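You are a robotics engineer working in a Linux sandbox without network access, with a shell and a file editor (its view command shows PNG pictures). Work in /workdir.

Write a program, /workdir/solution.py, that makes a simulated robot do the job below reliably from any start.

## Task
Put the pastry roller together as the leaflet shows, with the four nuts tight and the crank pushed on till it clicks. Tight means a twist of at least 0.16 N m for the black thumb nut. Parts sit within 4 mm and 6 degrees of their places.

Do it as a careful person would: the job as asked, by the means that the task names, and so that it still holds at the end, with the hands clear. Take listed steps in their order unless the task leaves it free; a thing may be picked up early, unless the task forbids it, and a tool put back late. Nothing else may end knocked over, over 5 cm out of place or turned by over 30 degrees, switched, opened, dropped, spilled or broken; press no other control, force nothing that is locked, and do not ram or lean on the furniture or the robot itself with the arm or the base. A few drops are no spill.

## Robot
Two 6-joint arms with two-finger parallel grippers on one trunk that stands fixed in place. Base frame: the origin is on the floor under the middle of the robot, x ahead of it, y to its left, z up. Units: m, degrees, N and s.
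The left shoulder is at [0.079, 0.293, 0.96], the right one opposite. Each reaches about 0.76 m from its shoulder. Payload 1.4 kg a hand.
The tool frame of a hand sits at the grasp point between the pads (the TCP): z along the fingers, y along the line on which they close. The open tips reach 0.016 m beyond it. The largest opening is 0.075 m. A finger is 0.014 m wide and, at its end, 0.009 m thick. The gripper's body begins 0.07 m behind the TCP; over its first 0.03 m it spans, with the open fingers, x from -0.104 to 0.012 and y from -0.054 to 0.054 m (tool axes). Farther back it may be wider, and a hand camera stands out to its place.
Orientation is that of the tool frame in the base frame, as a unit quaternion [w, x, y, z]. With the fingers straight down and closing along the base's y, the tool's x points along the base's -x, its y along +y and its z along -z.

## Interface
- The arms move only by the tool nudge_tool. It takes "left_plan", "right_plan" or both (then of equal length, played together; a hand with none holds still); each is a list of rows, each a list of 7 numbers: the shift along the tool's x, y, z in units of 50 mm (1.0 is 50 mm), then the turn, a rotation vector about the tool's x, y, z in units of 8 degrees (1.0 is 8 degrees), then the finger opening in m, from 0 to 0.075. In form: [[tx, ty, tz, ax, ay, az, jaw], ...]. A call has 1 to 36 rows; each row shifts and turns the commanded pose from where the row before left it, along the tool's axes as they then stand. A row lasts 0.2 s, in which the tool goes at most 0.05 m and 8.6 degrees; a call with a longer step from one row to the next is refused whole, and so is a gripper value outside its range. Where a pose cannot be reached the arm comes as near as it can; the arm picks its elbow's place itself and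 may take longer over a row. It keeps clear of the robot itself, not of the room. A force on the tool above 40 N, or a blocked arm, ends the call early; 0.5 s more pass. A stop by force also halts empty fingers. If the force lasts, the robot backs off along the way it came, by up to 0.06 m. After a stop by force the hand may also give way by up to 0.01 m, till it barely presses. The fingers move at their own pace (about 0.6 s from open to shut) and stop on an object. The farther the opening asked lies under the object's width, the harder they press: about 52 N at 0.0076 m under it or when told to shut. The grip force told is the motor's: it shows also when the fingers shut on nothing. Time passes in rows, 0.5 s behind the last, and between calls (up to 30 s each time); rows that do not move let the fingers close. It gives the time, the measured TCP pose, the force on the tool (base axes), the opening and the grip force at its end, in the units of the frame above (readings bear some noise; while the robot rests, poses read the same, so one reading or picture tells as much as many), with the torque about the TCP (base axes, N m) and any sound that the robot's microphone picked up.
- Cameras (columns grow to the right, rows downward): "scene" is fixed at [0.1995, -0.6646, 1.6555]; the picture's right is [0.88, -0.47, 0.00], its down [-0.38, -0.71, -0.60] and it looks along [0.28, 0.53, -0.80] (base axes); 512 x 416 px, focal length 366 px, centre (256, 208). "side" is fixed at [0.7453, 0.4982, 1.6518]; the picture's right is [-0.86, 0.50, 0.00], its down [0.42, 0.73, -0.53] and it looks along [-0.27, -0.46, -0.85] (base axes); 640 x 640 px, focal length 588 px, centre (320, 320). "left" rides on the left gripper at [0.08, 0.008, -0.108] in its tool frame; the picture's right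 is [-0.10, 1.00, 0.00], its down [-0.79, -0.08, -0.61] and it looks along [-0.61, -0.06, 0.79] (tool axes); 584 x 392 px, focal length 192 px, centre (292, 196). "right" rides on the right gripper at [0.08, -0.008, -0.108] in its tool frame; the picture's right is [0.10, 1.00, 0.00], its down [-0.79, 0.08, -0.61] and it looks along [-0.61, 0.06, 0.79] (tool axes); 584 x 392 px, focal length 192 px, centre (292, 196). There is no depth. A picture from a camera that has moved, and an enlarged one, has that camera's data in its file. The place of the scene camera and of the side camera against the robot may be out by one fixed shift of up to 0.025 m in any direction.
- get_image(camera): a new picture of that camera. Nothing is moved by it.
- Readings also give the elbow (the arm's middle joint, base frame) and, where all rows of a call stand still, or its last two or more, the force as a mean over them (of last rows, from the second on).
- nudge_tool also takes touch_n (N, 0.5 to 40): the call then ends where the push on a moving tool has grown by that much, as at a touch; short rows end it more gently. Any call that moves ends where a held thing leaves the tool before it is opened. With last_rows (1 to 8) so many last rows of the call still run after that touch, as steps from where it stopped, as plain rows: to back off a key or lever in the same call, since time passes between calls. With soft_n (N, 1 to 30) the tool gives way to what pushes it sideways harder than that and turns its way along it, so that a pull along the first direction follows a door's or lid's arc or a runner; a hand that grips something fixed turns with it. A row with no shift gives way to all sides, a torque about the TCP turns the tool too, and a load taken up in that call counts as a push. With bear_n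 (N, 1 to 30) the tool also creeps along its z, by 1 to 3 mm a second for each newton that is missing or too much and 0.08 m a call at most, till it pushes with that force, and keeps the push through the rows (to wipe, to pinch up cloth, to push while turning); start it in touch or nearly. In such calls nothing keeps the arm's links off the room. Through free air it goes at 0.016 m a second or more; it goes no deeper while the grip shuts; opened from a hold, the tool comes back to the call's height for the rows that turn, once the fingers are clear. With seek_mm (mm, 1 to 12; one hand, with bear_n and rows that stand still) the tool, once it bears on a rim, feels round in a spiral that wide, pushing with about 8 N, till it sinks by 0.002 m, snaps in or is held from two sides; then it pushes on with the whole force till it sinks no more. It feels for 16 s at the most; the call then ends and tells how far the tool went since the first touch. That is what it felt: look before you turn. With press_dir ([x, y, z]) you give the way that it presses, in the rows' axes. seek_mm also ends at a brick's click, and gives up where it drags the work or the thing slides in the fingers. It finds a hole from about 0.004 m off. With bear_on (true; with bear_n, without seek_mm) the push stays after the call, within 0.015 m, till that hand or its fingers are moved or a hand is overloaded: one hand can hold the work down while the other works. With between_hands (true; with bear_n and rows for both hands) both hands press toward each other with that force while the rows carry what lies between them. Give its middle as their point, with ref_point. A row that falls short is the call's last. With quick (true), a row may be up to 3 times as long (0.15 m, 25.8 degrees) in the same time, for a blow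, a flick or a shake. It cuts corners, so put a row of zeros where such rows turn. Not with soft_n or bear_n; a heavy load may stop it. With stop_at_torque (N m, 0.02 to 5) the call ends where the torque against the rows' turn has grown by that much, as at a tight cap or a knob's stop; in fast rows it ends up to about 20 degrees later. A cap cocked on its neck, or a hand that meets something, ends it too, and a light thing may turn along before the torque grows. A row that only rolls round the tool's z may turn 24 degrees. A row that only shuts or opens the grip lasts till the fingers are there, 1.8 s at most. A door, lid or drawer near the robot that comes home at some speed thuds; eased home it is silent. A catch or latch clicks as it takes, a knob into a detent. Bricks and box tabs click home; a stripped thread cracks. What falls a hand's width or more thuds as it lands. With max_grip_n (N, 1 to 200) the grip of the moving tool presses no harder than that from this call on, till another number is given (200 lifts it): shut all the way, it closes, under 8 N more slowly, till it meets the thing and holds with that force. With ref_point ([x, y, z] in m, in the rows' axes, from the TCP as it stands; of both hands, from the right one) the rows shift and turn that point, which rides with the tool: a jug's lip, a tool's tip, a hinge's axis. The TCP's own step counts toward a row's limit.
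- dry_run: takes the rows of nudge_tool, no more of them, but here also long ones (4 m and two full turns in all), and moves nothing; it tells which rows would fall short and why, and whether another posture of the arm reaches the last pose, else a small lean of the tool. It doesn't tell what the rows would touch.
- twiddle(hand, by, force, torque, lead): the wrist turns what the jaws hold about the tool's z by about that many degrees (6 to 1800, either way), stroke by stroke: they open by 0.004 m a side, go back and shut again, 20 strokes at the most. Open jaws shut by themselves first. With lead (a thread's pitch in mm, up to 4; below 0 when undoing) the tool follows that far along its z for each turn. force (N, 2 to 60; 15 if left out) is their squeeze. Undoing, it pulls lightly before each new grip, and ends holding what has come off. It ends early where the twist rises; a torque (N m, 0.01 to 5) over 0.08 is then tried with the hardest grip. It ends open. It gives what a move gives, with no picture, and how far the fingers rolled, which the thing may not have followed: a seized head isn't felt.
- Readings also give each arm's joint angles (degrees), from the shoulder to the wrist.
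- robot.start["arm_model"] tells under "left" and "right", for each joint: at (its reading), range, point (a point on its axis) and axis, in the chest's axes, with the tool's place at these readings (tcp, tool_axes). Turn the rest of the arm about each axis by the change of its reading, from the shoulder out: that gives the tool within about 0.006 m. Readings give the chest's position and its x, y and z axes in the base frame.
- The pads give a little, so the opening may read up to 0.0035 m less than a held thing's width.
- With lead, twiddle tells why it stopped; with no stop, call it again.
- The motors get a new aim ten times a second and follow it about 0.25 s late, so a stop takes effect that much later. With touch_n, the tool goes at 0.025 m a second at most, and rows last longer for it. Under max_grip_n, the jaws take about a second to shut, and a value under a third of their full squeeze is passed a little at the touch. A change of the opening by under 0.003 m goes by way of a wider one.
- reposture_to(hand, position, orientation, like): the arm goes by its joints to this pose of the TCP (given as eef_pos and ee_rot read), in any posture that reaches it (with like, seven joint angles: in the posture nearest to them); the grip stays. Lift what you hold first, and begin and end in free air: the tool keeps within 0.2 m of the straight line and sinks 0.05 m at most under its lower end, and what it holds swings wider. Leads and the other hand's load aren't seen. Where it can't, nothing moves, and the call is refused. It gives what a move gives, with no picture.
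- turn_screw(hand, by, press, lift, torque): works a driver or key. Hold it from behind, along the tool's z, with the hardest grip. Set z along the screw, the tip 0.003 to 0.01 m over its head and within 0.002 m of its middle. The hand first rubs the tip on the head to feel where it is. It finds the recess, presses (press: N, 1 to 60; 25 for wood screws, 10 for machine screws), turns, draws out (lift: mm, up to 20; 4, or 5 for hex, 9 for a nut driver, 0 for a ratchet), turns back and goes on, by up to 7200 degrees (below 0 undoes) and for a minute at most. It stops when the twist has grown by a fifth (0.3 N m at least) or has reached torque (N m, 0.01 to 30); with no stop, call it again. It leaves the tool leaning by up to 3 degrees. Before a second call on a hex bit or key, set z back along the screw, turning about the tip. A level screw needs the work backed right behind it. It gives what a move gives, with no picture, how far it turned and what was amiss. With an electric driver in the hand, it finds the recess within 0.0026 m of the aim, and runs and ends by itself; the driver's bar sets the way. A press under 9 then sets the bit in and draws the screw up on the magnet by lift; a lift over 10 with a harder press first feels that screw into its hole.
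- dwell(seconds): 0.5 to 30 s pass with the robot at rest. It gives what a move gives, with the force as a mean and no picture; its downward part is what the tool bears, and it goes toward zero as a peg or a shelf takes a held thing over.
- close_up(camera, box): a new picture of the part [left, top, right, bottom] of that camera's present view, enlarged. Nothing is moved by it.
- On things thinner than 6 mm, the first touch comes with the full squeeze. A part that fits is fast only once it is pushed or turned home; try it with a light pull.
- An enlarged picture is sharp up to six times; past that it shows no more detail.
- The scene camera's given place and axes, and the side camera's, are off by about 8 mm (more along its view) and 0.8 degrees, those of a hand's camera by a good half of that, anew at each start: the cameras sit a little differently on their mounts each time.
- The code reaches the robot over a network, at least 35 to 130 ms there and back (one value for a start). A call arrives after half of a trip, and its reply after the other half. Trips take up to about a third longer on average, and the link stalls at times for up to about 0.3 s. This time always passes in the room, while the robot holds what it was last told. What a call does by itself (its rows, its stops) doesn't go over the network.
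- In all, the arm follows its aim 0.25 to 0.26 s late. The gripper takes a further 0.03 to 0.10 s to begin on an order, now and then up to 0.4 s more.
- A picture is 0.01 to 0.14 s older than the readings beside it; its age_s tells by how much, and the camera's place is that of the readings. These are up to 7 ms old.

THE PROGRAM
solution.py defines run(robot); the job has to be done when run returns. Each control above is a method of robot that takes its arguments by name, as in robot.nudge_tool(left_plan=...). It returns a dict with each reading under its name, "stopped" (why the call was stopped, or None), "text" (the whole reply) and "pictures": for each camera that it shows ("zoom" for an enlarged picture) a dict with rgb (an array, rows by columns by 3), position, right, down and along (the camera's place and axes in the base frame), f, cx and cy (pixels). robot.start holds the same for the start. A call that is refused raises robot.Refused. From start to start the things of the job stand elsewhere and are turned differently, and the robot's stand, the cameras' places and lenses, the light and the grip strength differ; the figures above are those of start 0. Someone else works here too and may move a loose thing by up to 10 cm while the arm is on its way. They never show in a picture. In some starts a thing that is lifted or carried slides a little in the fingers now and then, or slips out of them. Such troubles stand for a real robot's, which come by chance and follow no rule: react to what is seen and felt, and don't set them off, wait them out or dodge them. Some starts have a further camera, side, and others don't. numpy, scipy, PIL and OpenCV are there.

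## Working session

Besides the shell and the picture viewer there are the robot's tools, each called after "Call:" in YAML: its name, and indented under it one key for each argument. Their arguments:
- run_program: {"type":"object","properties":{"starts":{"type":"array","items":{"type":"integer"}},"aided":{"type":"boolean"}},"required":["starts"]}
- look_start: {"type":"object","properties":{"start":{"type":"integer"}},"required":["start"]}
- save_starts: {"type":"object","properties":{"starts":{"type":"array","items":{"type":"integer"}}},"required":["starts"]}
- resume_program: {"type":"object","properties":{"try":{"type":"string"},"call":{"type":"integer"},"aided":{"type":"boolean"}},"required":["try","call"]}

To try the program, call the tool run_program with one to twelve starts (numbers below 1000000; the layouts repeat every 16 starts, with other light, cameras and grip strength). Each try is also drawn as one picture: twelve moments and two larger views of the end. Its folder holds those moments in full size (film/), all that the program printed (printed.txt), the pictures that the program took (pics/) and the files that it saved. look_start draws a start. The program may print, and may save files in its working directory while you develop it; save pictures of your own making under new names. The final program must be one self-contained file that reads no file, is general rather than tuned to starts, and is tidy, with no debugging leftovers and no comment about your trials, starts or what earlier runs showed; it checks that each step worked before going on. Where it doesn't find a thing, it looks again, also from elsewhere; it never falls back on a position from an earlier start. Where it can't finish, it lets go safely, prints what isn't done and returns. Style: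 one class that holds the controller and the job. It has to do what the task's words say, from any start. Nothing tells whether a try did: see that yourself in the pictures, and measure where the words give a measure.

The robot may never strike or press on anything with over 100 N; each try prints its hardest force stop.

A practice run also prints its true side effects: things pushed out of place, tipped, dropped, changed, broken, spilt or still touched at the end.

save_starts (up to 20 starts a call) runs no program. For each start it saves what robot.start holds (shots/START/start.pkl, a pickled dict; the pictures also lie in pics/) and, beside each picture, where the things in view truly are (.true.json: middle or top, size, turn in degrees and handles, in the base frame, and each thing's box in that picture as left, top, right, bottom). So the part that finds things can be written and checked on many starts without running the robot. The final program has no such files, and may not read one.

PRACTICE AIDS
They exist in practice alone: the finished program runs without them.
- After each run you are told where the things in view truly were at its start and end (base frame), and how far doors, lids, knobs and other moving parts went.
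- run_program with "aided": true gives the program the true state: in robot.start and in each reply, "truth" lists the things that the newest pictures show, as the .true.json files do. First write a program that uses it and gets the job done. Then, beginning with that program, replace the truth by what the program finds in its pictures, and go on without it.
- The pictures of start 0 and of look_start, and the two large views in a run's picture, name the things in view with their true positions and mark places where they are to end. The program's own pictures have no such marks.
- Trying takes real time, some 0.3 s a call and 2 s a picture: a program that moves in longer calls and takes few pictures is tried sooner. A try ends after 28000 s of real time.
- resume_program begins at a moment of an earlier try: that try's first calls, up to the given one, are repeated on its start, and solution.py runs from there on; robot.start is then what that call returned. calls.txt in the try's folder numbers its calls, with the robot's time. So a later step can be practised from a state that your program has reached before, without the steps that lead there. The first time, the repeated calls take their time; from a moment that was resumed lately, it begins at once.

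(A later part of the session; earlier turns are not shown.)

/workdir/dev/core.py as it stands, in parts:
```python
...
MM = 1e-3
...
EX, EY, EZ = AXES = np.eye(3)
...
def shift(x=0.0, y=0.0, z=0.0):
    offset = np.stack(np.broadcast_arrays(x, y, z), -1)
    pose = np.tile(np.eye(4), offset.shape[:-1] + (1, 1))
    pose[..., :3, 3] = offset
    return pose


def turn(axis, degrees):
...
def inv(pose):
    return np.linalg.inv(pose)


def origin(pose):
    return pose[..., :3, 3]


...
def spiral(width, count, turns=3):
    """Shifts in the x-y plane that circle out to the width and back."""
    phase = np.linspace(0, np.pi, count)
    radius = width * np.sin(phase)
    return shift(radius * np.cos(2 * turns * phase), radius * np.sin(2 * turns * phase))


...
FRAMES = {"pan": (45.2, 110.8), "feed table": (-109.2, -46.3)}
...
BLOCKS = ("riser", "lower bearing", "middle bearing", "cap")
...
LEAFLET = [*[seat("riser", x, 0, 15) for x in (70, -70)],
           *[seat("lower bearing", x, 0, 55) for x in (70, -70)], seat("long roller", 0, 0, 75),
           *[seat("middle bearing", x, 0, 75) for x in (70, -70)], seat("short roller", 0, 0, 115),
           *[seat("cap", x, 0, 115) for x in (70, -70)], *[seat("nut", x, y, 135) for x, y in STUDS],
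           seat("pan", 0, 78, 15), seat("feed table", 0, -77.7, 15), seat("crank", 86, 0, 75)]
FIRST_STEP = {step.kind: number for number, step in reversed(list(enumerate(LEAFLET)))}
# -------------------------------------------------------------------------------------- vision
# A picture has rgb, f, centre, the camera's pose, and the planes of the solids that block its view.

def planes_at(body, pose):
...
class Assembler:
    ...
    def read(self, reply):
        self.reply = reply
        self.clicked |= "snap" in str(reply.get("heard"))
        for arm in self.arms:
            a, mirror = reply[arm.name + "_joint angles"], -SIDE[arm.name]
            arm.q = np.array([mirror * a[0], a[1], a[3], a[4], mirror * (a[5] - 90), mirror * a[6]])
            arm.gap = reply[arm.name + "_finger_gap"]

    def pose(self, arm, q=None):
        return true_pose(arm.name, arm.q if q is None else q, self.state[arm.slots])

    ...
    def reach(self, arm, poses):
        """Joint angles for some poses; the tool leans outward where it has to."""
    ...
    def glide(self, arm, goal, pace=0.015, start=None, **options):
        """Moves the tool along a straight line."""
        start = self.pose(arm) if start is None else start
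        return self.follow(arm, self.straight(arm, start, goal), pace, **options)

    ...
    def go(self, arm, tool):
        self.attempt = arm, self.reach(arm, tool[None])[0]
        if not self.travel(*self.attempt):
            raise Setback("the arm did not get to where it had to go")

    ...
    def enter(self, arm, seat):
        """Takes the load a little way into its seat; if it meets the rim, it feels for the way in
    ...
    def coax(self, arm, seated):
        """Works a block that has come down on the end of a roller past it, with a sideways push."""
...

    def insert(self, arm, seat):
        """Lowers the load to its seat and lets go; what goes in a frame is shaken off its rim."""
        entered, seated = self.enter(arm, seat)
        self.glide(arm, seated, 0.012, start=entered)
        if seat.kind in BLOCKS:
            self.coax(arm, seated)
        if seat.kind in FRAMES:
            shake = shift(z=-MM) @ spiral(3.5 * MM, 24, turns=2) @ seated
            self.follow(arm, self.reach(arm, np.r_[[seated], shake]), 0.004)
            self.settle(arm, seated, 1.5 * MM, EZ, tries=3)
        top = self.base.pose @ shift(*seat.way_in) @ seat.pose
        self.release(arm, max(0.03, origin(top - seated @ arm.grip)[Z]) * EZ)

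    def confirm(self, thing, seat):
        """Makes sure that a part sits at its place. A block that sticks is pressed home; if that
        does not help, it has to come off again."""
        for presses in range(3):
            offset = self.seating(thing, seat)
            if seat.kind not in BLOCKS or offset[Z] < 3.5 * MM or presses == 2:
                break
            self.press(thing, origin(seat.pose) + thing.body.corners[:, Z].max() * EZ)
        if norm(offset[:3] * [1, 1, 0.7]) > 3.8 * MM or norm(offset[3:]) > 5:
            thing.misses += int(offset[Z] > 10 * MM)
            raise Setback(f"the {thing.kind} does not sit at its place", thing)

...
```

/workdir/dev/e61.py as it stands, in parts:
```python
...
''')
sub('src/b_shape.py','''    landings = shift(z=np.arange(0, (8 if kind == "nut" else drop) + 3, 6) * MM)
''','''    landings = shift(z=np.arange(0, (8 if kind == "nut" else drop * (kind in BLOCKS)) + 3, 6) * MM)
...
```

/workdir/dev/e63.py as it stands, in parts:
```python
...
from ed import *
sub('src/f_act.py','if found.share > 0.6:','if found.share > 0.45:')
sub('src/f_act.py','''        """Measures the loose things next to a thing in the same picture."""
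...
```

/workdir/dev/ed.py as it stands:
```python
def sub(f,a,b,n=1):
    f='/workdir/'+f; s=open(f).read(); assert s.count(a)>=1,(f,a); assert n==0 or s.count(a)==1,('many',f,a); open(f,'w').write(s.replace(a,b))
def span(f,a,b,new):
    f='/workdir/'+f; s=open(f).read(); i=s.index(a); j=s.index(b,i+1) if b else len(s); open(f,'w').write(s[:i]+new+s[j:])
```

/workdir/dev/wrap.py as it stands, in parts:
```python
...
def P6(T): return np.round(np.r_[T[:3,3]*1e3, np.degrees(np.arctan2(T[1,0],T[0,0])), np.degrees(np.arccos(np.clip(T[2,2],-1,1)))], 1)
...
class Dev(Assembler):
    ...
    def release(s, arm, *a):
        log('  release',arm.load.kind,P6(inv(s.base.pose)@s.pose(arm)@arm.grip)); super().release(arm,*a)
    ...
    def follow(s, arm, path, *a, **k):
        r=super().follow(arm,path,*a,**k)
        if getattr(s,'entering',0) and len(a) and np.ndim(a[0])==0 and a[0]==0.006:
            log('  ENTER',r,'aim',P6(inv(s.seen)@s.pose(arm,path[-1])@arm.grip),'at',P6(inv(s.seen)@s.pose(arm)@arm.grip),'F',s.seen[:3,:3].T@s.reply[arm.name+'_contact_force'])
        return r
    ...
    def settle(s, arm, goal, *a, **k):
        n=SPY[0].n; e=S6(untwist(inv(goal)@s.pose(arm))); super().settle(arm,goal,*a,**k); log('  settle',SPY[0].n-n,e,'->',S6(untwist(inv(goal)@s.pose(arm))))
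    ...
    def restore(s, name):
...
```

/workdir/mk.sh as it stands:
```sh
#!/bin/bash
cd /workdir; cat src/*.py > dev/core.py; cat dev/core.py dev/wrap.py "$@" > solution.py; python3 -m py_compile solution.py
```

```bash
cd /workdir; ls dev; grep -l restore dev/r*.py | tail -3 | xargs tail -n 30; grep -n "DUMP 1[3-6]" runs/055_start133/log.txt; sed -n 705,735p runs/055_start133/calls.txt | cut -c1-150; cat dev/ed.py
```

```text
L
c1.py
c2.py
c3.py
core.py
d1.py
d10.py
d11.py
d12.py
d13.py
d14.py
d15.py
d16.py
d17.py
d18.py
d19.py
d2.py
d20.py
d21.py
d22.py
d23.py
d24.py
d25.py
d26.py
d27.py
d28.py
d29.py
d3.py
d30.py
d31.py
d32.py
d33.py
d34.py
d35.py
d36.py
d37.py
d38.py
d4.py
d5.py
d6.py
d7.py
d8.py
d9.py
dr.py
e1.py
e2.py
e3.py
e60.py
e61.py
e62.py
e63.py
ed.py
f1.py
f2.py
fr.py
fr2.py
g1.py
g2.py
g3.py
g4.py
g5.py
g6.py
g7.py
g8.py
g9.py
h1.py
h2.py
h3.py
j1.py
j2.py
j3.py
kin0.py
lay.py
lib0.py
m1.py
m2.py
mks.py
n1.py
off.py
ov1.py
p0.py
p1.py
p2.py
p3.py
p4.py
p5.py
p6.py
q1.py
r1.py
r2.py
r20.py
r21.py
r22.py
r3.py
r4.py
r5.py
r6.py
r7.py
r8.py
sh.py
showlog.py
st1.py
st2.py
st3.py
t1.py
t2.py
t3.py
t4.py
t5.py
t6.py
views.pkl
vis0.py
wrap.py
x1.py
==> dev/r4.py <==
def run(robot):
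    a=Dev(robot); a.restore('/workdir/runs/012_start28/s2.pkl'); a.read(robot.start)
    for arm in a.arms: arm.aim=arm.q
    R=a.arms[1]
    a.photo(a.arms[0])
    # right hand looks from the side
    tgt=np.array([0.325,0.0,0.88])
    best=None
    for yaw in range(-180,180,10):
      for pitch in range(-80,81,10):
        for roll in range(-60,61,15):
          T=shift(*tgt)@hanging(yaw,pitch,roll); cam=R.mount; sight=cam[:3,2]
          T=T@shift(*(-origin(cam)-0.27*sight)); q=a.joints(R,T); d=(T@cam)[:3,2]
          if slack(q)>3 and T[2,3]>0.86 and T[1,3]<-0.2:
              c=d@[0.15,0.98,0.0]
              if best is None or c>best[0]: best=(c,q)
    print(best)
    if a.drive(R,best[1],a.relief()): a.photo(R,(146,98,438,294))

==> dev/r7.py <==
def run(robot):
    a=Dev(robot); a.restore('/workdir/runs/021_start28/s8.pkl'); t0=time.process_time()
    try:
        for k,st in list(enumerate(LEAFLET))[8:10]:
            for _ in range(3):
                try: a.install(st); break
                except Setback as e: log('SETBACK',e)
            a.dump('s%d.pkl'%(k+1)); log('DUMP',k+1)
        st=LEAFLET[10]; arm=a.fetch(st); above,local=a.hover_over(arm,st); a.align(arm,above,1*MM,EZ); a.dump('nut.pkl',above=above,local=local); log('DUMP nut')
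    except Exception: print(traceback.format_exc()[-600:]); a.dump()
    print('cpu',time.process_time()-t0)

==> dev/r8.py <==
def run(robot):
    a=Dev(robot); d=a.restore('/workdir/runs/023_start28/nut.pkl'); a.read(robot.start); local=d['local']
    arm=[x for x in a.arms if x.load is not None][0]
    arm.grip=shift(.004,0,-.008)@arm.grip
    try:
        a.inspect(arm); log('grip',origin(arm.grip)*1e3)
        _,base=a.view_machine(arm)
        at=lambda: S6(untwist(inv(local)@inv(base)@a.pose(arm)@arm.grip))
        off=np.zeros(2)
        T=lambda h,ang: base@shift(off[0],off[1],h)@local@turn(Z,ang)@inv(arm.grip)
        def arc(h0,h1,a0,a1,**k):
            n=2+int(abs(a1-a0)/2); path=a.joints(arm,T(np.linspace(h0,h1,n),np.linspace(a0,a1,n)))
            a.follow(arm,path,k.pop('pace',.02),free=k.pop('free',False),rest=2,**k); return at()[:3]
        for ox,oy,hi in ((0,0,0),(0,0,-90),(2,0,0),(-2,0,-40),(0,2,-80),(0,-2,0),(3,0,0),(-3,0,0),(0,3,0),(0,-3,0)):
            off=np.array([ox,oy])*MM
            base=a.align(arm,shift(*off,.018)@local@turn(Z,hi),.7*MM,EZ); s0=at()[:3]
            r=[arc(.018,0,hi,hi,pace=.005)]; done=0
            for more in (20,40,70):
                r.append(arc(0,0,hi-done,hi-done-more)); done+=more; up=arc(0,.018,hi-done,hi-done); r.append(up[2])
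                if up[2]<13: break
                arc(.018,0,hi-done,hi-done,pace=.005)
            if up[2]<13: arc(.018,.018,hi-done,hi+15)
            else: arc(0,.018,hi-done,hi-done)
            log('TRY',ox,oy,'from',s0,'turned',done,*r,'end',at()[2]); arm.aim=arm.q
    except Exception: print(traceback.format_exc()[-600:])
506:[625 1485] DUMP 13
564:[709 1739] DUMP 14
586:[734 1777] DUMP 15
608:[760 1818] DUMP 16
705 1735.0 s nudge_tool
706 1736.2 s nudge_tool
707 1737.4 s nudge_tool
708 1738.7 s nudge_tool
709 1738.8 s close_up
710 1741.7 s nudge_tool
711 1746.7 s nudge_tool
712 1746.8 s close_up
713 1750.3 s nudge_tool
714 1751.2 s nudge_tool
715 1752.8 s nudge_tool
716 1754.2 s nudge_tool
717 1755.8 s nudge_tool
718 1755.9 s close_up
719 1764.0 s nudge_tool
720 1764.2 s close_up
721 1764.9 s close_up
722 1765.9 s nudge_tool
723 1766.0 s close_up
724 1766.7 s close_up
725 1768.5 s nudge_tool
726 1769.3 s nudge_tool
727 1770.1 s nudge_tool
728 1772.5 s nudge_tool
729 1773.3 s nudge_tool
730 1774.1 s nudge_tool
731 1775.0 s nudge_tool
732 1776.2 s nudge_tool
733 1777.4 s nudge_tool
734 1777.5 s close_up
735 1780.6 s nudge_tool
def sub(f,a,b,n=1):
    f='/workdir/'+f; s=open(f).read(); assert s.count(a)>=1,(f,a); assert n==0 or s.count(a)==1,('many',f,a); open(f,'w').write(s.replace(a,b))
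def span(f,a,b,new):
    f='/workdir/'+f; s=open(f).read(); i=s.index(a); j=s.index(b,i+1) if b else len(s); open(f,'w').write(s[:i]+new+s[j:])
```

```bash
cd /workdir; cat > dev/r30.py <<'EOF'
VARIANT=0
def tell(a,tag):
    r=a.robot.get_image(camera='right'); T={t['name']:t for t in r.get('truth') or []}
    print(tag,[(k,v) for k,v in T.items() if 'pan' in k or 'base' in k])
def run(robot):
    a=Dev(robot); d='/workdir/runs/055_start133/'; a.restore(d+'s15.pkl'); a.read(robot.start)
    arm=a.arms[1]; pan=[t for t in a.things if t.kind=='pan'][0]; pan.home=False; pan.seat=None
    row=[np.array(l.split(),float) for l in open(d+'joints.txt') if l.split()[0]=='727'][-1][5:]
    arm.aim,arm.way,arm.stickiness=row[12:18],row[24:30],row[30:36]; arm.load=pan; arm.jaw=0
    at=lambda: P6(inv(a.base.pose)@a.pose(arm)@arm.grip)
    print('at',at()); 
    try: tell(a,'before')
    except Exception: print(traceback.format_exc()[-400:], str(a.robot.truth)[:600])
    seat=LEAFLET[14]; seated=a.base.pose@seat.pose@inv(arm.grip)
    count=37; twists=turn(Z,2.5*np.sin(np.linspace(0,10*np.pi,count)))
    shake=shift(z=-2*MM)@spiral(4.5*MM,count,turns=3)@seated@arm.grip@twists@inv(arm.grip)
    path=a.reach(arm,np.r_[[seated],shake])
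    a.follow(arm,path,0.004); print('shaken',at(),a.reply['right_contact_force'])
    try: tell(a,'shaken')
    except Exception: pass
    a.settle(arm,seated,1.5*MM,EZ,tries=3); print('settled',at())
    a.release(arm,0.03*EZ)
    try: tell(a,'released')
    except Exception: pass
EOF
./mk.sh dev/r30.py
```

```text
(no output)
```

Call:
resume_program:
  try: "055_start133"
  call: 727
  aided: true

```text
start 133: the program ran to its end; ended at 1616 s after 8 calls; force stops 0; side effects: none; picture: runs/056_start133/film.png
truly, at the start (base frame, m): pastry roller base middle [0.438, -0.162, 0.812], turned -91.0 degrees; riser block middle [0.479, 0.245, 0.764], turned -90.0 degrees; riser block middle [0.682, 0.016, 0.76], turned 171.0 degrees; lower bearing middle [0.611, -0.037, 0.75], turned -144.0 degrees; lower bearing middle [0.44, 0.195, 0.754], turned -90.0 degrees; middle bearing middle [0.377, 0.365, 0.76], turned 6.0 degrees; middle bearing middle [0.48, 0.372, 0.76], turned -72.0 degrees; bearing cap middle [0.43, 0.117, 0.754], turned 126.0 degrees; bearing cap middle [0.526, 0.097, 0.754], turned 108.0 degrees; long drive roller middle [0.346, -0.472, 0.767], turned -177.0 degrees; short top roller middle [0.421, -0.459, 0.767], turned -177.0 degrees; feed table middle [0.582, -0.397, 0.791], turned -87.0 degrees; flour pan middle [0.636, -0.185, 0.753], turned 70.0 degrees; black thumb nut middle [0.62, 0.333, 0.749], turned -75.0 degrees; black thumb nut middle [0.285, -0.045, 0.749], turned 89.0 degrees; black thumb nut middle [0.573, 0.218, 0.753], turned -129.0 degrees
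truly, at the end (base frame, m): pastry roller base middle [0.438, -0.162, 0.812], turned -91.0 degrees; riser block middle [0.436, -0.232, 0.776], turned -91.0 degrees; riser block middle [0.44, -0.092, 0.776], turned 89.0 degrees; lower bearing middle [0.44, -0.092, 0.806], turned -91.0 degrees; lower bearing middle [0.436, -0.232, 0.806], turned -91.0 degrees; middle bearing middle [0.436, -0.232, 0.836], turned 88.0 degrees; middle bearing middle [0.44, -0.092, 0.836], turned -91.0 degrees; bearing cap middle [0.435, -0.232, 0.866], turned 88.0 degrees; bearing cap middle [0.443, -0.092, 0.895], turned 90.0 degrees; long drive roller middle [0.438, -0.164, 0.816], turned 179.0 degrees; short top roller middle [0.438, -0.156, 0.856], turned 179.0 degrees; feed table middle [0.582, -0.397, 0.791], turned -87.0 degrees; flour pan middle [0.636, -0.185, 0.753], turned 70.0 degrees; black thumb nut middle [0.62, 0.333, 0.749], turned -75.0 degrees; black thumb nut middle [0.464, -0.232, 0.885], turned -110.0 degrees; black thumb nut middle [0.486, 0.257, 0.758], turned 8.0 degrees
at [ -72.2 -263.3  181.9  121.8   15.8]
before [('pastry roller base', {'name': 'pastry roller base', 'centre': [0.438, -0.162, 0.812], 'size': [0.19, 0.23, 0.145], 'yaw': -91.0, 'tilt': 0, 'foot_top_z': [0.74, 0.885]}), ('flour pan', {'name': 'flour pan', 'centre': [0.636, -0.185, 0.753], 'size': [0.108, 0.054, 0.026], 'yaw': 70.0, 'tilt': 0, 'foot_top_z': [0.74, 0.766]})]
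shaken [ -71.8 -270.5  186.7  121.7   14.8] [0.8, 0.6, -1.6]
shaken [('pastry roller base', {'name': 'pastry roller base', 'centre': [0.438, -0.162, 0.812], 'size': [0.19, 0.23, 0.145], 'yaw': -91.0, 'tilt': 0, 'foot_top_z': [0.74, 0.885]}), ('flour pan', {'name': 'flour pan', 'centre': [0.636, -0.185, 0.753], 'size': [0.108, 0.054, 0.026], 'yaw': 70.0, 'tilt': 0, 'foot_top_z': [0.74, 0.766]})]
settled [-230.5   53.4   76.3   72.3   12.8]
released [('pastry roller base', {'name': 'pastry roller base', 'centre': [0.438, -0.162, 0.812], 'size': [0.19, 0.23, 0.145], 'yaw': -91.0, 'tilt': 0, 'foot_top_z': [0.74, 0.885]}), ('flour pan', {'name': 'flour pan', 'centre': [0.636, -0.185, 0.753], 'size': [0.108, 0.054, 0.026], 'yaw': 70.0, 'tilt': 0, 'foot_top_z': [0.74, 0.766]})]
```

```bash
cd /workdir; export OMP_NUM_THREADS=1; cat > /tmp/e.py <<'EOF'
import sys; sys.path.insert(0,'/workdir/dev')
from ed import *
span('src/f_act.py','    def insert(self, arm, seat):','    def confirm(self, thing, seat):','''    def shake(self, arm, seated):
        """Circles and twists a part on its frame, so that it drops in if it has met the rim."""
        twists = turn(Z, 2 * np.sin(np.linspace(0, 8 * np.pi, 49)))
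        poses = shift(z=-2 * MM) @ spiral(4 * MM, len(twists)) @ seated @ arm.grip @ twists
        self.follow(arm, self.reach(arm, np.r_[[seated], poses @ inv(arm.grip)]), 0.004)

    def insert(self, arm, seat):
        """Lowers the load to its seat, or as near to it as the hand has room for, and lets go."""
        entered, seated = self.enter(arm, seat)
        height = origin(seated @ arm.grip - self.base.pose @ seat.pose)[Z]
        self.glide(arm, seated, 0.012, start=entered)
        if seat.kind in BLOCKS:
            self.coax(arm, seated)
        if seat.kind in FRAMES:
            if height < seat.rim:
                self.shake(arm, seated)
            self.settle(arm, seated, 1.5 * MM, EZ, tries=3)
        self.release(arm, max(0.03, seat.way_in[Z] - height) * EZ)

''')
sub('src/b_shape.py','''FIRST_STEP = {step.kind: number for number, step in reversed(list(enumerate(LEAFLET)))}
''','''FIRST_STEP = {step.kind: number for number, step in reversed(list(enumerate(LEAFLET)))}


''')
EOF
python3 /tmp/e.py; cat src/*.py > dev/core.py; awk 'length>100{print FILENAME":"FNR": "length}' src/*.py | wc -l; awk 'length>104{print FILENAME":"FNR": "length": "$0}' src/*.py; cat dev/off.py; tail -c 200 src/c_vis.py | cat -A | tail -4; head -3 src/d_ctl.py; tail -c 100 src/a_geo.py | cat -A; head -2 src/b_shape.py
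```

```text
48
src/b_shape.py:302: 109:                      + 6 * ramp(depths[index], 4.5 * MM, -1.5 * MM) + ramp(depths[index], 12 * MM, 4.5 * MM))
src/d_ctl.py:241: 106:         overhang = (GUARD_BALLS[:, 3:] + MARGINS) ** 2 - (beyond[..., :2].clip(0) ** 2).sum(-1)[..., None]
src/d_ctl.py:270: 105:         for tilt, rise, pull in zip(*grid((0, 12, 24), (-1, 0, 0.03, 0.06, 0.1, 0.15, 0.21), (0, 0.06))):
src/d_ctl.py:360: 105:         return self.photo(arm, np.r_[middle - half, middle + half] if half[0] < 0.48 * size[0] else None)
src/d_ctl.py:452: 105:             body, (x, y, yaw) = self.machine()[0], grid(*[np.linspace(-0.04, 0.04, 5)] * 2, (-12, 0, 12))
src/d_ctl.py:488: 107:                 self.look_at(arm, origin(self.base.pose) + 0.04 * EZ, 0.34, [picture.q for picture in own])
src/d_ctl.py:528: 107:         return any(norm(centre_of(other) - centre_of(thing)) < 0.8 * width if other.kind == thing.kind else
src/d_ctl.py:541: 106:                 for start in sweep(body, shift(z=self.table() + 2 * MM) @ rest, picture, area, count + 1):
src/d_ctl.py:559: 105:         xs, ys = (np.arange(0, size * CELL, step) + corner for size, corner in zip(MAP_SIZE, MAP_CORNER))
src/d_ctl.py:599: 111:                      (0.29, -0.07), (0.29, -0.33), (0.46, -0.33), (0.63, -0.33), (0.63, -0.07), (0.46, -0.07)):
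src/d_ctl.py:656: 107:                         found += [t for t in self.find_near(thing.kind, [glimpse.pose]) if t.merit > PLAIN]
src/e_plan.py:7: 109:         return sum((np.exp(-(norm(q - mishap, axis=-1) / 20) ** 2) for mishap in arm.mishaps), 0 * q[..., 0])
src/e_plan.py:9: 105:     def rate(self, arm, tools, gaps, floors, costs, relief, moves=LIFT, drop=0.0, least=2, closing=None):
src/e_plan.py:72: 106:         tilts = twist(np.c_[np.zeros((len(roll), 3)), unit(np.cross(EZ, pads[:, :3, 1])) * roll[:, None]])
src/f_act.py:225: 105:         yaw, pitch, roll = grid(np.arange(-180, 180, 15), np.arange(-45, 46, 7.5), np.arange(-48, 49, 8))
src/g_nut.py:15: 105:         starts = np.take_along_axis(self.dread(arm, q), np.arange(len(poses)) - (lengths - 1).clip(0), 1)
import sys,pickle,glob,time; sys.path[:0]=['dev','.']
from core import *
import core
from mont import mont
np.set_printoptions(linewidth=200,suppress=True,precision=2)
def S6(x): return np.round(np.r_[x[:3]*1e3, x[3:]], 1)
def P6(T): return np.round(np.r_[T[:3,3]*1e3, np.degrees(np.arctan2(T[1,0],T[0,0])), np.degrees(np.arccos(np.clip(T[2,2],-1,1)))], 1)
class Fake:
    def __init__(s): s.start=pickle.load(open('shots/0/start.pkl','rb'))
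def load(run,name='state.pkl'):
    d=pickle.load(open(f'runs/{run}/{name}','rb')); s=Assembler(Fake()); s.state,s.doubt=d['state'],d['doubt']
    s.things=[Record(**{'home':t['seat'] is not None,'misses':0,'regrasps':0,'astray':False,'missing':False,**t},body=SHAPES[t['kind']]) for t in d['things']]
    for t in s.things:
        if t.seat is not None: t.seat=min([x for x in LEAFLET if x.kind==t.kind],key=lambda x:norm(origin(x.pose-t.seat))).pose
    if s.things: s.base=s.things[0]
    s.arms=[Record(**{'mishaps':[],**a}) for a in d['arms']]
    for a in s.arms: a.load=None if a.load is None else s.things[a.load]
    for a in s.arms:
        if not hasattr(a,'f'): a.f=[x['f'] for x in d['shots'] if x['arm']==a.name][0]; a.size=(584,392)
    s.far=d.get('far',.62); s.level=d.get('level')
    s.d=d; s.run=run; return s
def surveyed(run):
    s=load(run); s.things=[Record(**t,body=SHAPES[t['kind']]) for t in pickle.load(open(f'runs/{run}/things.pkl','rb'))]; s.base=s.things[0]; s.surveyed=True
    for t in sorted([t for t in s.things if t.kind=='short roller'],key=lambda t:t.pose[0,3])[:1]: t.kind='long roller'; t.body=SHAPES[t.kind]
    s.map_level_ground([pic(s,n) for n in s.d['survey']]); return s
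def pic(s,n,asis=False):
    sh=[x for x in s.d['shots'] if x['n']==n][0]; fs=sorted([f for f in glob.glob(f'runs/{s.run}/pics/*.png') if '/000_' not in f],key=lambda f:int(f.split('/')[-1].split('_')[0])); fs=fs[-len(open(f'runs/{s.run}/shots.txt').readlines()):] if glob.glob(f'runs/{s.run}/shots.txt') else fs; rgb=cv2.imread(fs[[int(l) for l in open(f'runs/{s.run}/shots.txt')].index(n) if glob.glob(f'runs/{s.run}/shots.txt') else [x['n'] for x in s.d['shots']].index(n)])[:,:,::-1].copy()
    arm=[a for a in s.arms if a.name==sh['arm']][0]
    p=Record(arm=arm,q=sh['q'],gap=sh['gap'],rgb=rgb,f=sh['f'],white=arm.white,centre=sh['centre'],colours=None,smooth=cv2.GaussianBlur(rgb.astype(np.float32),(0,0),.7),truth=sh['truth'],n=n)
    s.register(p)
    if asis: p.blocks=p.blocks@p.tool@inv(sh['tool']); p.pose,p.tool=sh['pose'],sh['tool']
    return p
def overlay(picture,items,scale=1,im=None):
    if im is None: im=cv2.resize(picture.rgb[:,:,::-1],None,fx=scale,fy=scale,interpolation=cv2.INTER_CUBIC)
    for body,pose,col,*bl in items:
        pts=act(pose,outline(body,pose,picture)[0]); pts=pts[in_view(picture,pts,*bl)]
        for u in (project(picture,pts)+.5)*scale-.5: cv2.circle(im,(int(u[0]*16),int(u[1]*16)),8,col,-1,cv2.LINE_AA,4)
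    return im
        scores[np.ix_(near, alike)] = 0$
    return best$
$
$
# ------------------------------------------------------------------------------- the workplace

TABLE = 0.74                                 # first guess; the base's own height corrects it
d, errors)) @ pose @ inv(twist(errors[15:])))$
    return q - joint_errors(q - errors[:6], errors)$
$
$
# -------------------------------------------------------------------------------------- shapes
# A shape has edges (point, tangent, the normals of two faces, radius of a rod's outline),
```

```bash
cd /workdir; cp -r src src_bak9; cp dev/core.py /tmp/core_before.py; for f in src/*.py; do awk -v f=$f '{l[NR]=$0} END{for(i=1;i<=NR;i++) if(length(l[i])>100){print "## " f ":" i " (" length(l[i]) ")"; print l[i]; print l[i+1]}}' $f; done
```

```text
## src/b_shape.py:200 (102)
                   spots(np.linspace(*rim - 1.5 * out, 2 + int(norm(rim[1] - rim[0]) / 15)), EZ, TIN),
                   piece(solids=[np.r_[rim, foot, inner + TRAY_RIM * EZ, foot - 3 * out]])]
## src/b_shape.py:231 (103)
    return [(shift(z=-act(way, SHAPES[kind].corners)[:, 2].min()) @ way, turns) for way, turns in ways]

## src/b_shape.py:248 (101)
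                  np.stack(grid(np.linspace(-104, 12, 18), np.linspace(-54, 54, 17), [-59]), 1) * MM]

## src/b_shape.py:298 (102)
        poses.append(shift(*points[index].T) @ frame @ turn(Z, flip) @ turn(Y, pitch) @ shift(z=-PAD))
        widths.append(np.full(len(index), width * MM))
## src/b_shape.py:300 (103)
        depths = (act(lying, SHAPES[kind].corners)[..., 2:].max(1) - act(lying, points)[..., 2]).max(0)
        costs.append(norm((points[index] - SHAPES[kind].skin.mean(0))[:, :2], axis=1) / 0.015
## src/b_shape.py:302 (109)
                     + 6 * ramp(depths[index], 4.5 * MM, -1.5 * MM) + ramp(depths[index], 12 * MM, 4.5 * MM))
    poses, widths, costs = map(np.concatenate, (poses, widths, costs))
## src/b_shape.py:353 (101)
           *[seat("cap", x, 0, 115) for x in (70, -70)], *[seat("nut", x, y, 135) for x, y in STUDS],
           seat("pan", 0, 78, 15), seat("feed table", 0, -77.7, 15), seat("crank", 86, 0, 75)]
## src/c_vis.py:125 (102)
        found.pose, found.score, found.information = pose, np.concatenate(support).mean(), information
    return found
## src/c_vis.py:239 (102)
                                     * (0.3 + gather(colours, hues, act(pose, dabs), places[likely])))
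    best = []
## src/d_ctl.py:24 (101)
TIGHT = 0.36                                 # N m as read; well over the 0.16 N m that are asked for
NO_BLOCKS = np.zeros((0, 12, 4))
## src/d_ctl.py:208 (103)
        standing = self.standing(without) + [thing_at(s.kind, self.base.pose @ s.pose) for s in coming]
        bodies = [(t.body, t.pose) for t in standing] + [(TRUNK, np.eye(4))]
## src/d_ctl.py:237 (104)
        forearm = wrist[..., None, :] + np.linspace(0, 0.8, 18)[:, None] * (elbow - wrist)[..., None, :]
        hand = act(self.pose(arm, q), hand_skin(gap) if load is None else np.r_[hand_skin(gap), load])
## src/d_ctl.py:238 (102)
        hand = act(self.pose(arm, q), hand_skin(gap) if load is None else np.r_[hand_skin(gap), load])
        rims = self.table() + 0.014 - hand[..., :len(PALM_SKIN), 2].min(-1, keepdims=True)
## src/d_ctl.py:241 (106)
        overhang = (GUARD_BALLS[:, 3:] + MARGINS) ** 2 - (beyond[..., :2].clip(0) ** 2).sum(-1)[..., None]
        guard = np.where(overhang > 0, np.sqrt(np.abs(overhang)) - beyond[..., 2:], -1).max(-2)
## src/d_ctl.py:254 (101)
        """Lifts the hand straight up till it is clear of everything, also when opened to the gap."""
        for _ in range(5):
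## src/d_ctl.py:256 (101)
            if self.clearance(arm, self.relief(), arm.q, max(arm.gap, gap), self.load_skin(arm)) > 1:
                break
## src/d_ctl.py:270 (105)
        for tilt, rise, pull in zip(*grid((0, 12, 24), (-1, 0, 0.03, 0.06, 0.1, 0.15, 0.21), (0, 0.06))):
            if best[0] > (-100 if tilt else -1):
## src/d_ctl.py:360 (105)
        return self.photo(arm, np.r_[middle - half, middle + half] if half[0] < 0.48 * size[0] else None)

## src/d_ctl.py:402 (101)
        grey = np.median(sample(picture.smooth, project(picture, act(best.pose, backs))[None])[0], 0)
        arm.white = (grey / grey.mean()).astype(np.float32)
## src/d_ctl.py:452 (105)
            body, (x, y, yaw) = self.machine()[0], grid(*[np.linspace(-0.04, 0.04, 5)] * 2, (-12, 0, 12))
            doubt = spread(np.array([30, 30, 3]), np.array([1, 1, 10]))
## src/d_ctl.py:455 (102)
                       for start in glimpse @ shift(x, y) @ turn(Z, yaw)), key=lambda f: f.score).pose

## src/d_ctl.py:488 (107)
                self.look_at(arm, origin(self.base.pose) + 0.04 * EZ, 0.34, [picture.q for picture in own])
                own.append(self.photo_of(arm, act(self.base.pose, self.base.body.corners)))
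## src/d_ctl.py:501 (101)
        others = [(arm.load, self.pose(arm) @ arm.grip) for arm in self.arms if arm.load is not None]
        others += [(t, t.pose) for t in self.standing() if t.kind not in ("tray", "cradle")]
## src/d_ctl.py:514 (104)
            found = fit(thing.body, start, [picture], spread(*doubt, start), (4, 2.5, 1.5, 0.8), blocks)
            merit = found.score * (0.5 + 0.5 * colour_match(thing.body, found.pose, picture, blocks))
## src/d_ctl.py:515 (101)
            merit = found.score * (0.5 + 0.5 * colour_match(thing.body, found.pose, picture, blocks))
            total, weights = total + merit * found.share ** 2, weights + found.share ** 2
## src/d_ctl.py:528 (107)
        return any(norm(centre_of(other) - centre_of(thing)) < 0.8 * width if other.kind == thing.kind else
                   (planes_at(other.body, other.pose) @ np.c_[core, np.ones(len(core))].T
## src/d_ctl.py:541 (106)
                for start in sweep(body, shift(z=self.table() + 2 * MM) @ rest, picture, area, count + 1):
                    found = fit(body, start, [picture], spread(*doubt, start), (4, 2.5, 1.5, 0.8))
## src/d_ctl.py:559 (105)
        xs, ys = (np.arange(0, size * CELL, step) + corner for size, corner in zip(MAP_SIZE, MAP_CORNER))
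        points = np.stack(grid(xs, ys, [self.table() + TRAY_RIM * MM]), 1)
## src/d_ctl.py:574 (104)
                tray.pose = fit(tray.body, tray.pose, pictures, spread(np.array([5, 5, 0.01]), np.array(
                    [0.01, 0.01, 2])), (5, 3.5, 2.5), self.blocks(tray)).pose
## src/d_ctl.py:590 (104)
        roller.pose = max((locate(roller.body, pose, picture, spread(np.array([7, 5, 3]), 2), NO_BLOCKS)
                           for pose in roller.pose @ turn(Z, [0, 180])), key=lambda f: f.merit).pose
## src/d_ctl.py:598 (101)
        for x, y in ((0.29, 0.2), (0.29, 0.47), (0.46, 0.47), (0.63, 0.47), (0.63, 0.2), (0.46, 0.2),
                     (0.29, -0.07), (0.29, -0.33), (0.46, -0.33), (0.63, -0.33), (0.63, -0.07), (0.46, -0.07)):
## src/d_ctl.py:599 (111)
                     (0.29, -0.07), (0.29, -0.33), (0.46, -0.33), (0.63, -0.33), (0.63, -0.07), (0.46, -0.07)):
            arm = self.nearer_arm((x, y))
## src/d_ctl.py:656 (107)
                        found += [t for t in self.find_near(thing.kind, [glimpse.pose]) if t.merit > PLAIN]
        self.things.append(thing)
## src/e_plan.py:7 (109)
        return sum((np.exp(-(norm(q - mishap, axis=-1) / 20) ** 2) for mishap in arm.mishaps), 0 * q[..., 0])

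## src/e_plan.py:9 (105)
    def rate(self, arm, tools, gaps, floors, costs, relief, moves=LIFT, drop=0.0, least=2, closing=None):
        """Chooses from each row of tool poses the cheapest, counting reach and clearance in.
## src/e_plan.py:25 (102)
        costs += np.where(room > least, ramp(room, 14, -10) * 8, np.inf) + 3 * ramp(tips, 4.6 * MM, 0)
        costs += 5 * np.arccos(np.clip(-tools[..., 2, 2], -1, 1)) ** 2
## src/e_plan.py:52 (101)
        return self.rate(arm, places.poses @ hold.poses[:, None], hold.widths[:, None] + places.room,
                         act(places.poses, SHAPES[kind].corners)[..., 2].min(1),
## src/e_plan.py:54 (102)
                         places.costs + hold.costs[:, None], relief, places.moves, places.drop, least)

## src/e_plan.py:72 (106)
        tilts = twist(np.c_[np.zeros((len(roll), 3)), unit(np.cross(EZ, pads[:, :3, 1])) * roll[:, None]])
        tools = centres @ turn(Z, yaw) @ tilts @ inv(centres) @ pads @ shift(z=-PAD)
## src/e_plan.py:153 (101)
        plans = [self.plan_pick(arm, thing, places, relief) for thing in things for arm in self.arms]
        for thing in things if min(plan.cost for plan in plans) > DETOUR else ():
## src/e_plan.py:164 (102)
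        pulls, points = turn(Z, angles)[:, :3, 0] * lengths[:, None], act(thing.pose, thing.body.skin)
        swept = points + np.linspace(0, 1, 16)[:, None, None, None] * pulls[:, None]
## src/e_plan.py:170 (104)
        costs = (200 * (blocked.max(0) - blocked[0]) + 8 * (heights[-1, ..., 3] > self.table()).mean(-1)
                 + ((reach - 0.4) / 0.08) ** 2 + 10 * ramp(slender, 1, 1.6)
## src/f_act.py:78 (101)
        return min(norm((origin(thing.pose) - shoulder)[:2]) for shoulder in SHOULDER.values()) > 0.6

## src/f_act.py:172 (101)
        things = [thing for thing in things if norm(origin(thing.pose - place)[:2]) < 0.03] or things
        for _ in range(5):
## src/f_act.py:225 (105)
        yaw, pitch, roll = grid(np.arange(-180, 180, 15), np.arange(-45, 46, 7.5), np.arange(-48, 49, 8))
        tools = shift(*point) @ hanging(yaw, pitch, roll) @ shift(z=-17 * MM)
## src/f_act.py:260 (104)
        tools = shift(z=np.array([0.01, -depth, -depth, 0.04])) @ [tool, tool, pull @ tool, pull @ tool]
        self.follow(arm, self.legs(arm, tools), 0.008)
## src/g_nut.py:15 (105)
        starts = np.take_along_axis(self.dread(arm, q), np.arange(len(poses)) - (lengths - 1).clip(0), 1)
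        worth = lengths * grips[:, 2, 2, None] ** 4 / (1 + starts)
## src/i_job.py:25 (103)
            threaded = seat.kind in (*BLOCKS, "nut") and offset[:Z].max() < 5 * MM and not thing.misses
            if self.clicked if seat.kind == "crank" else threaded or offset.max() < 3 * MM:
```

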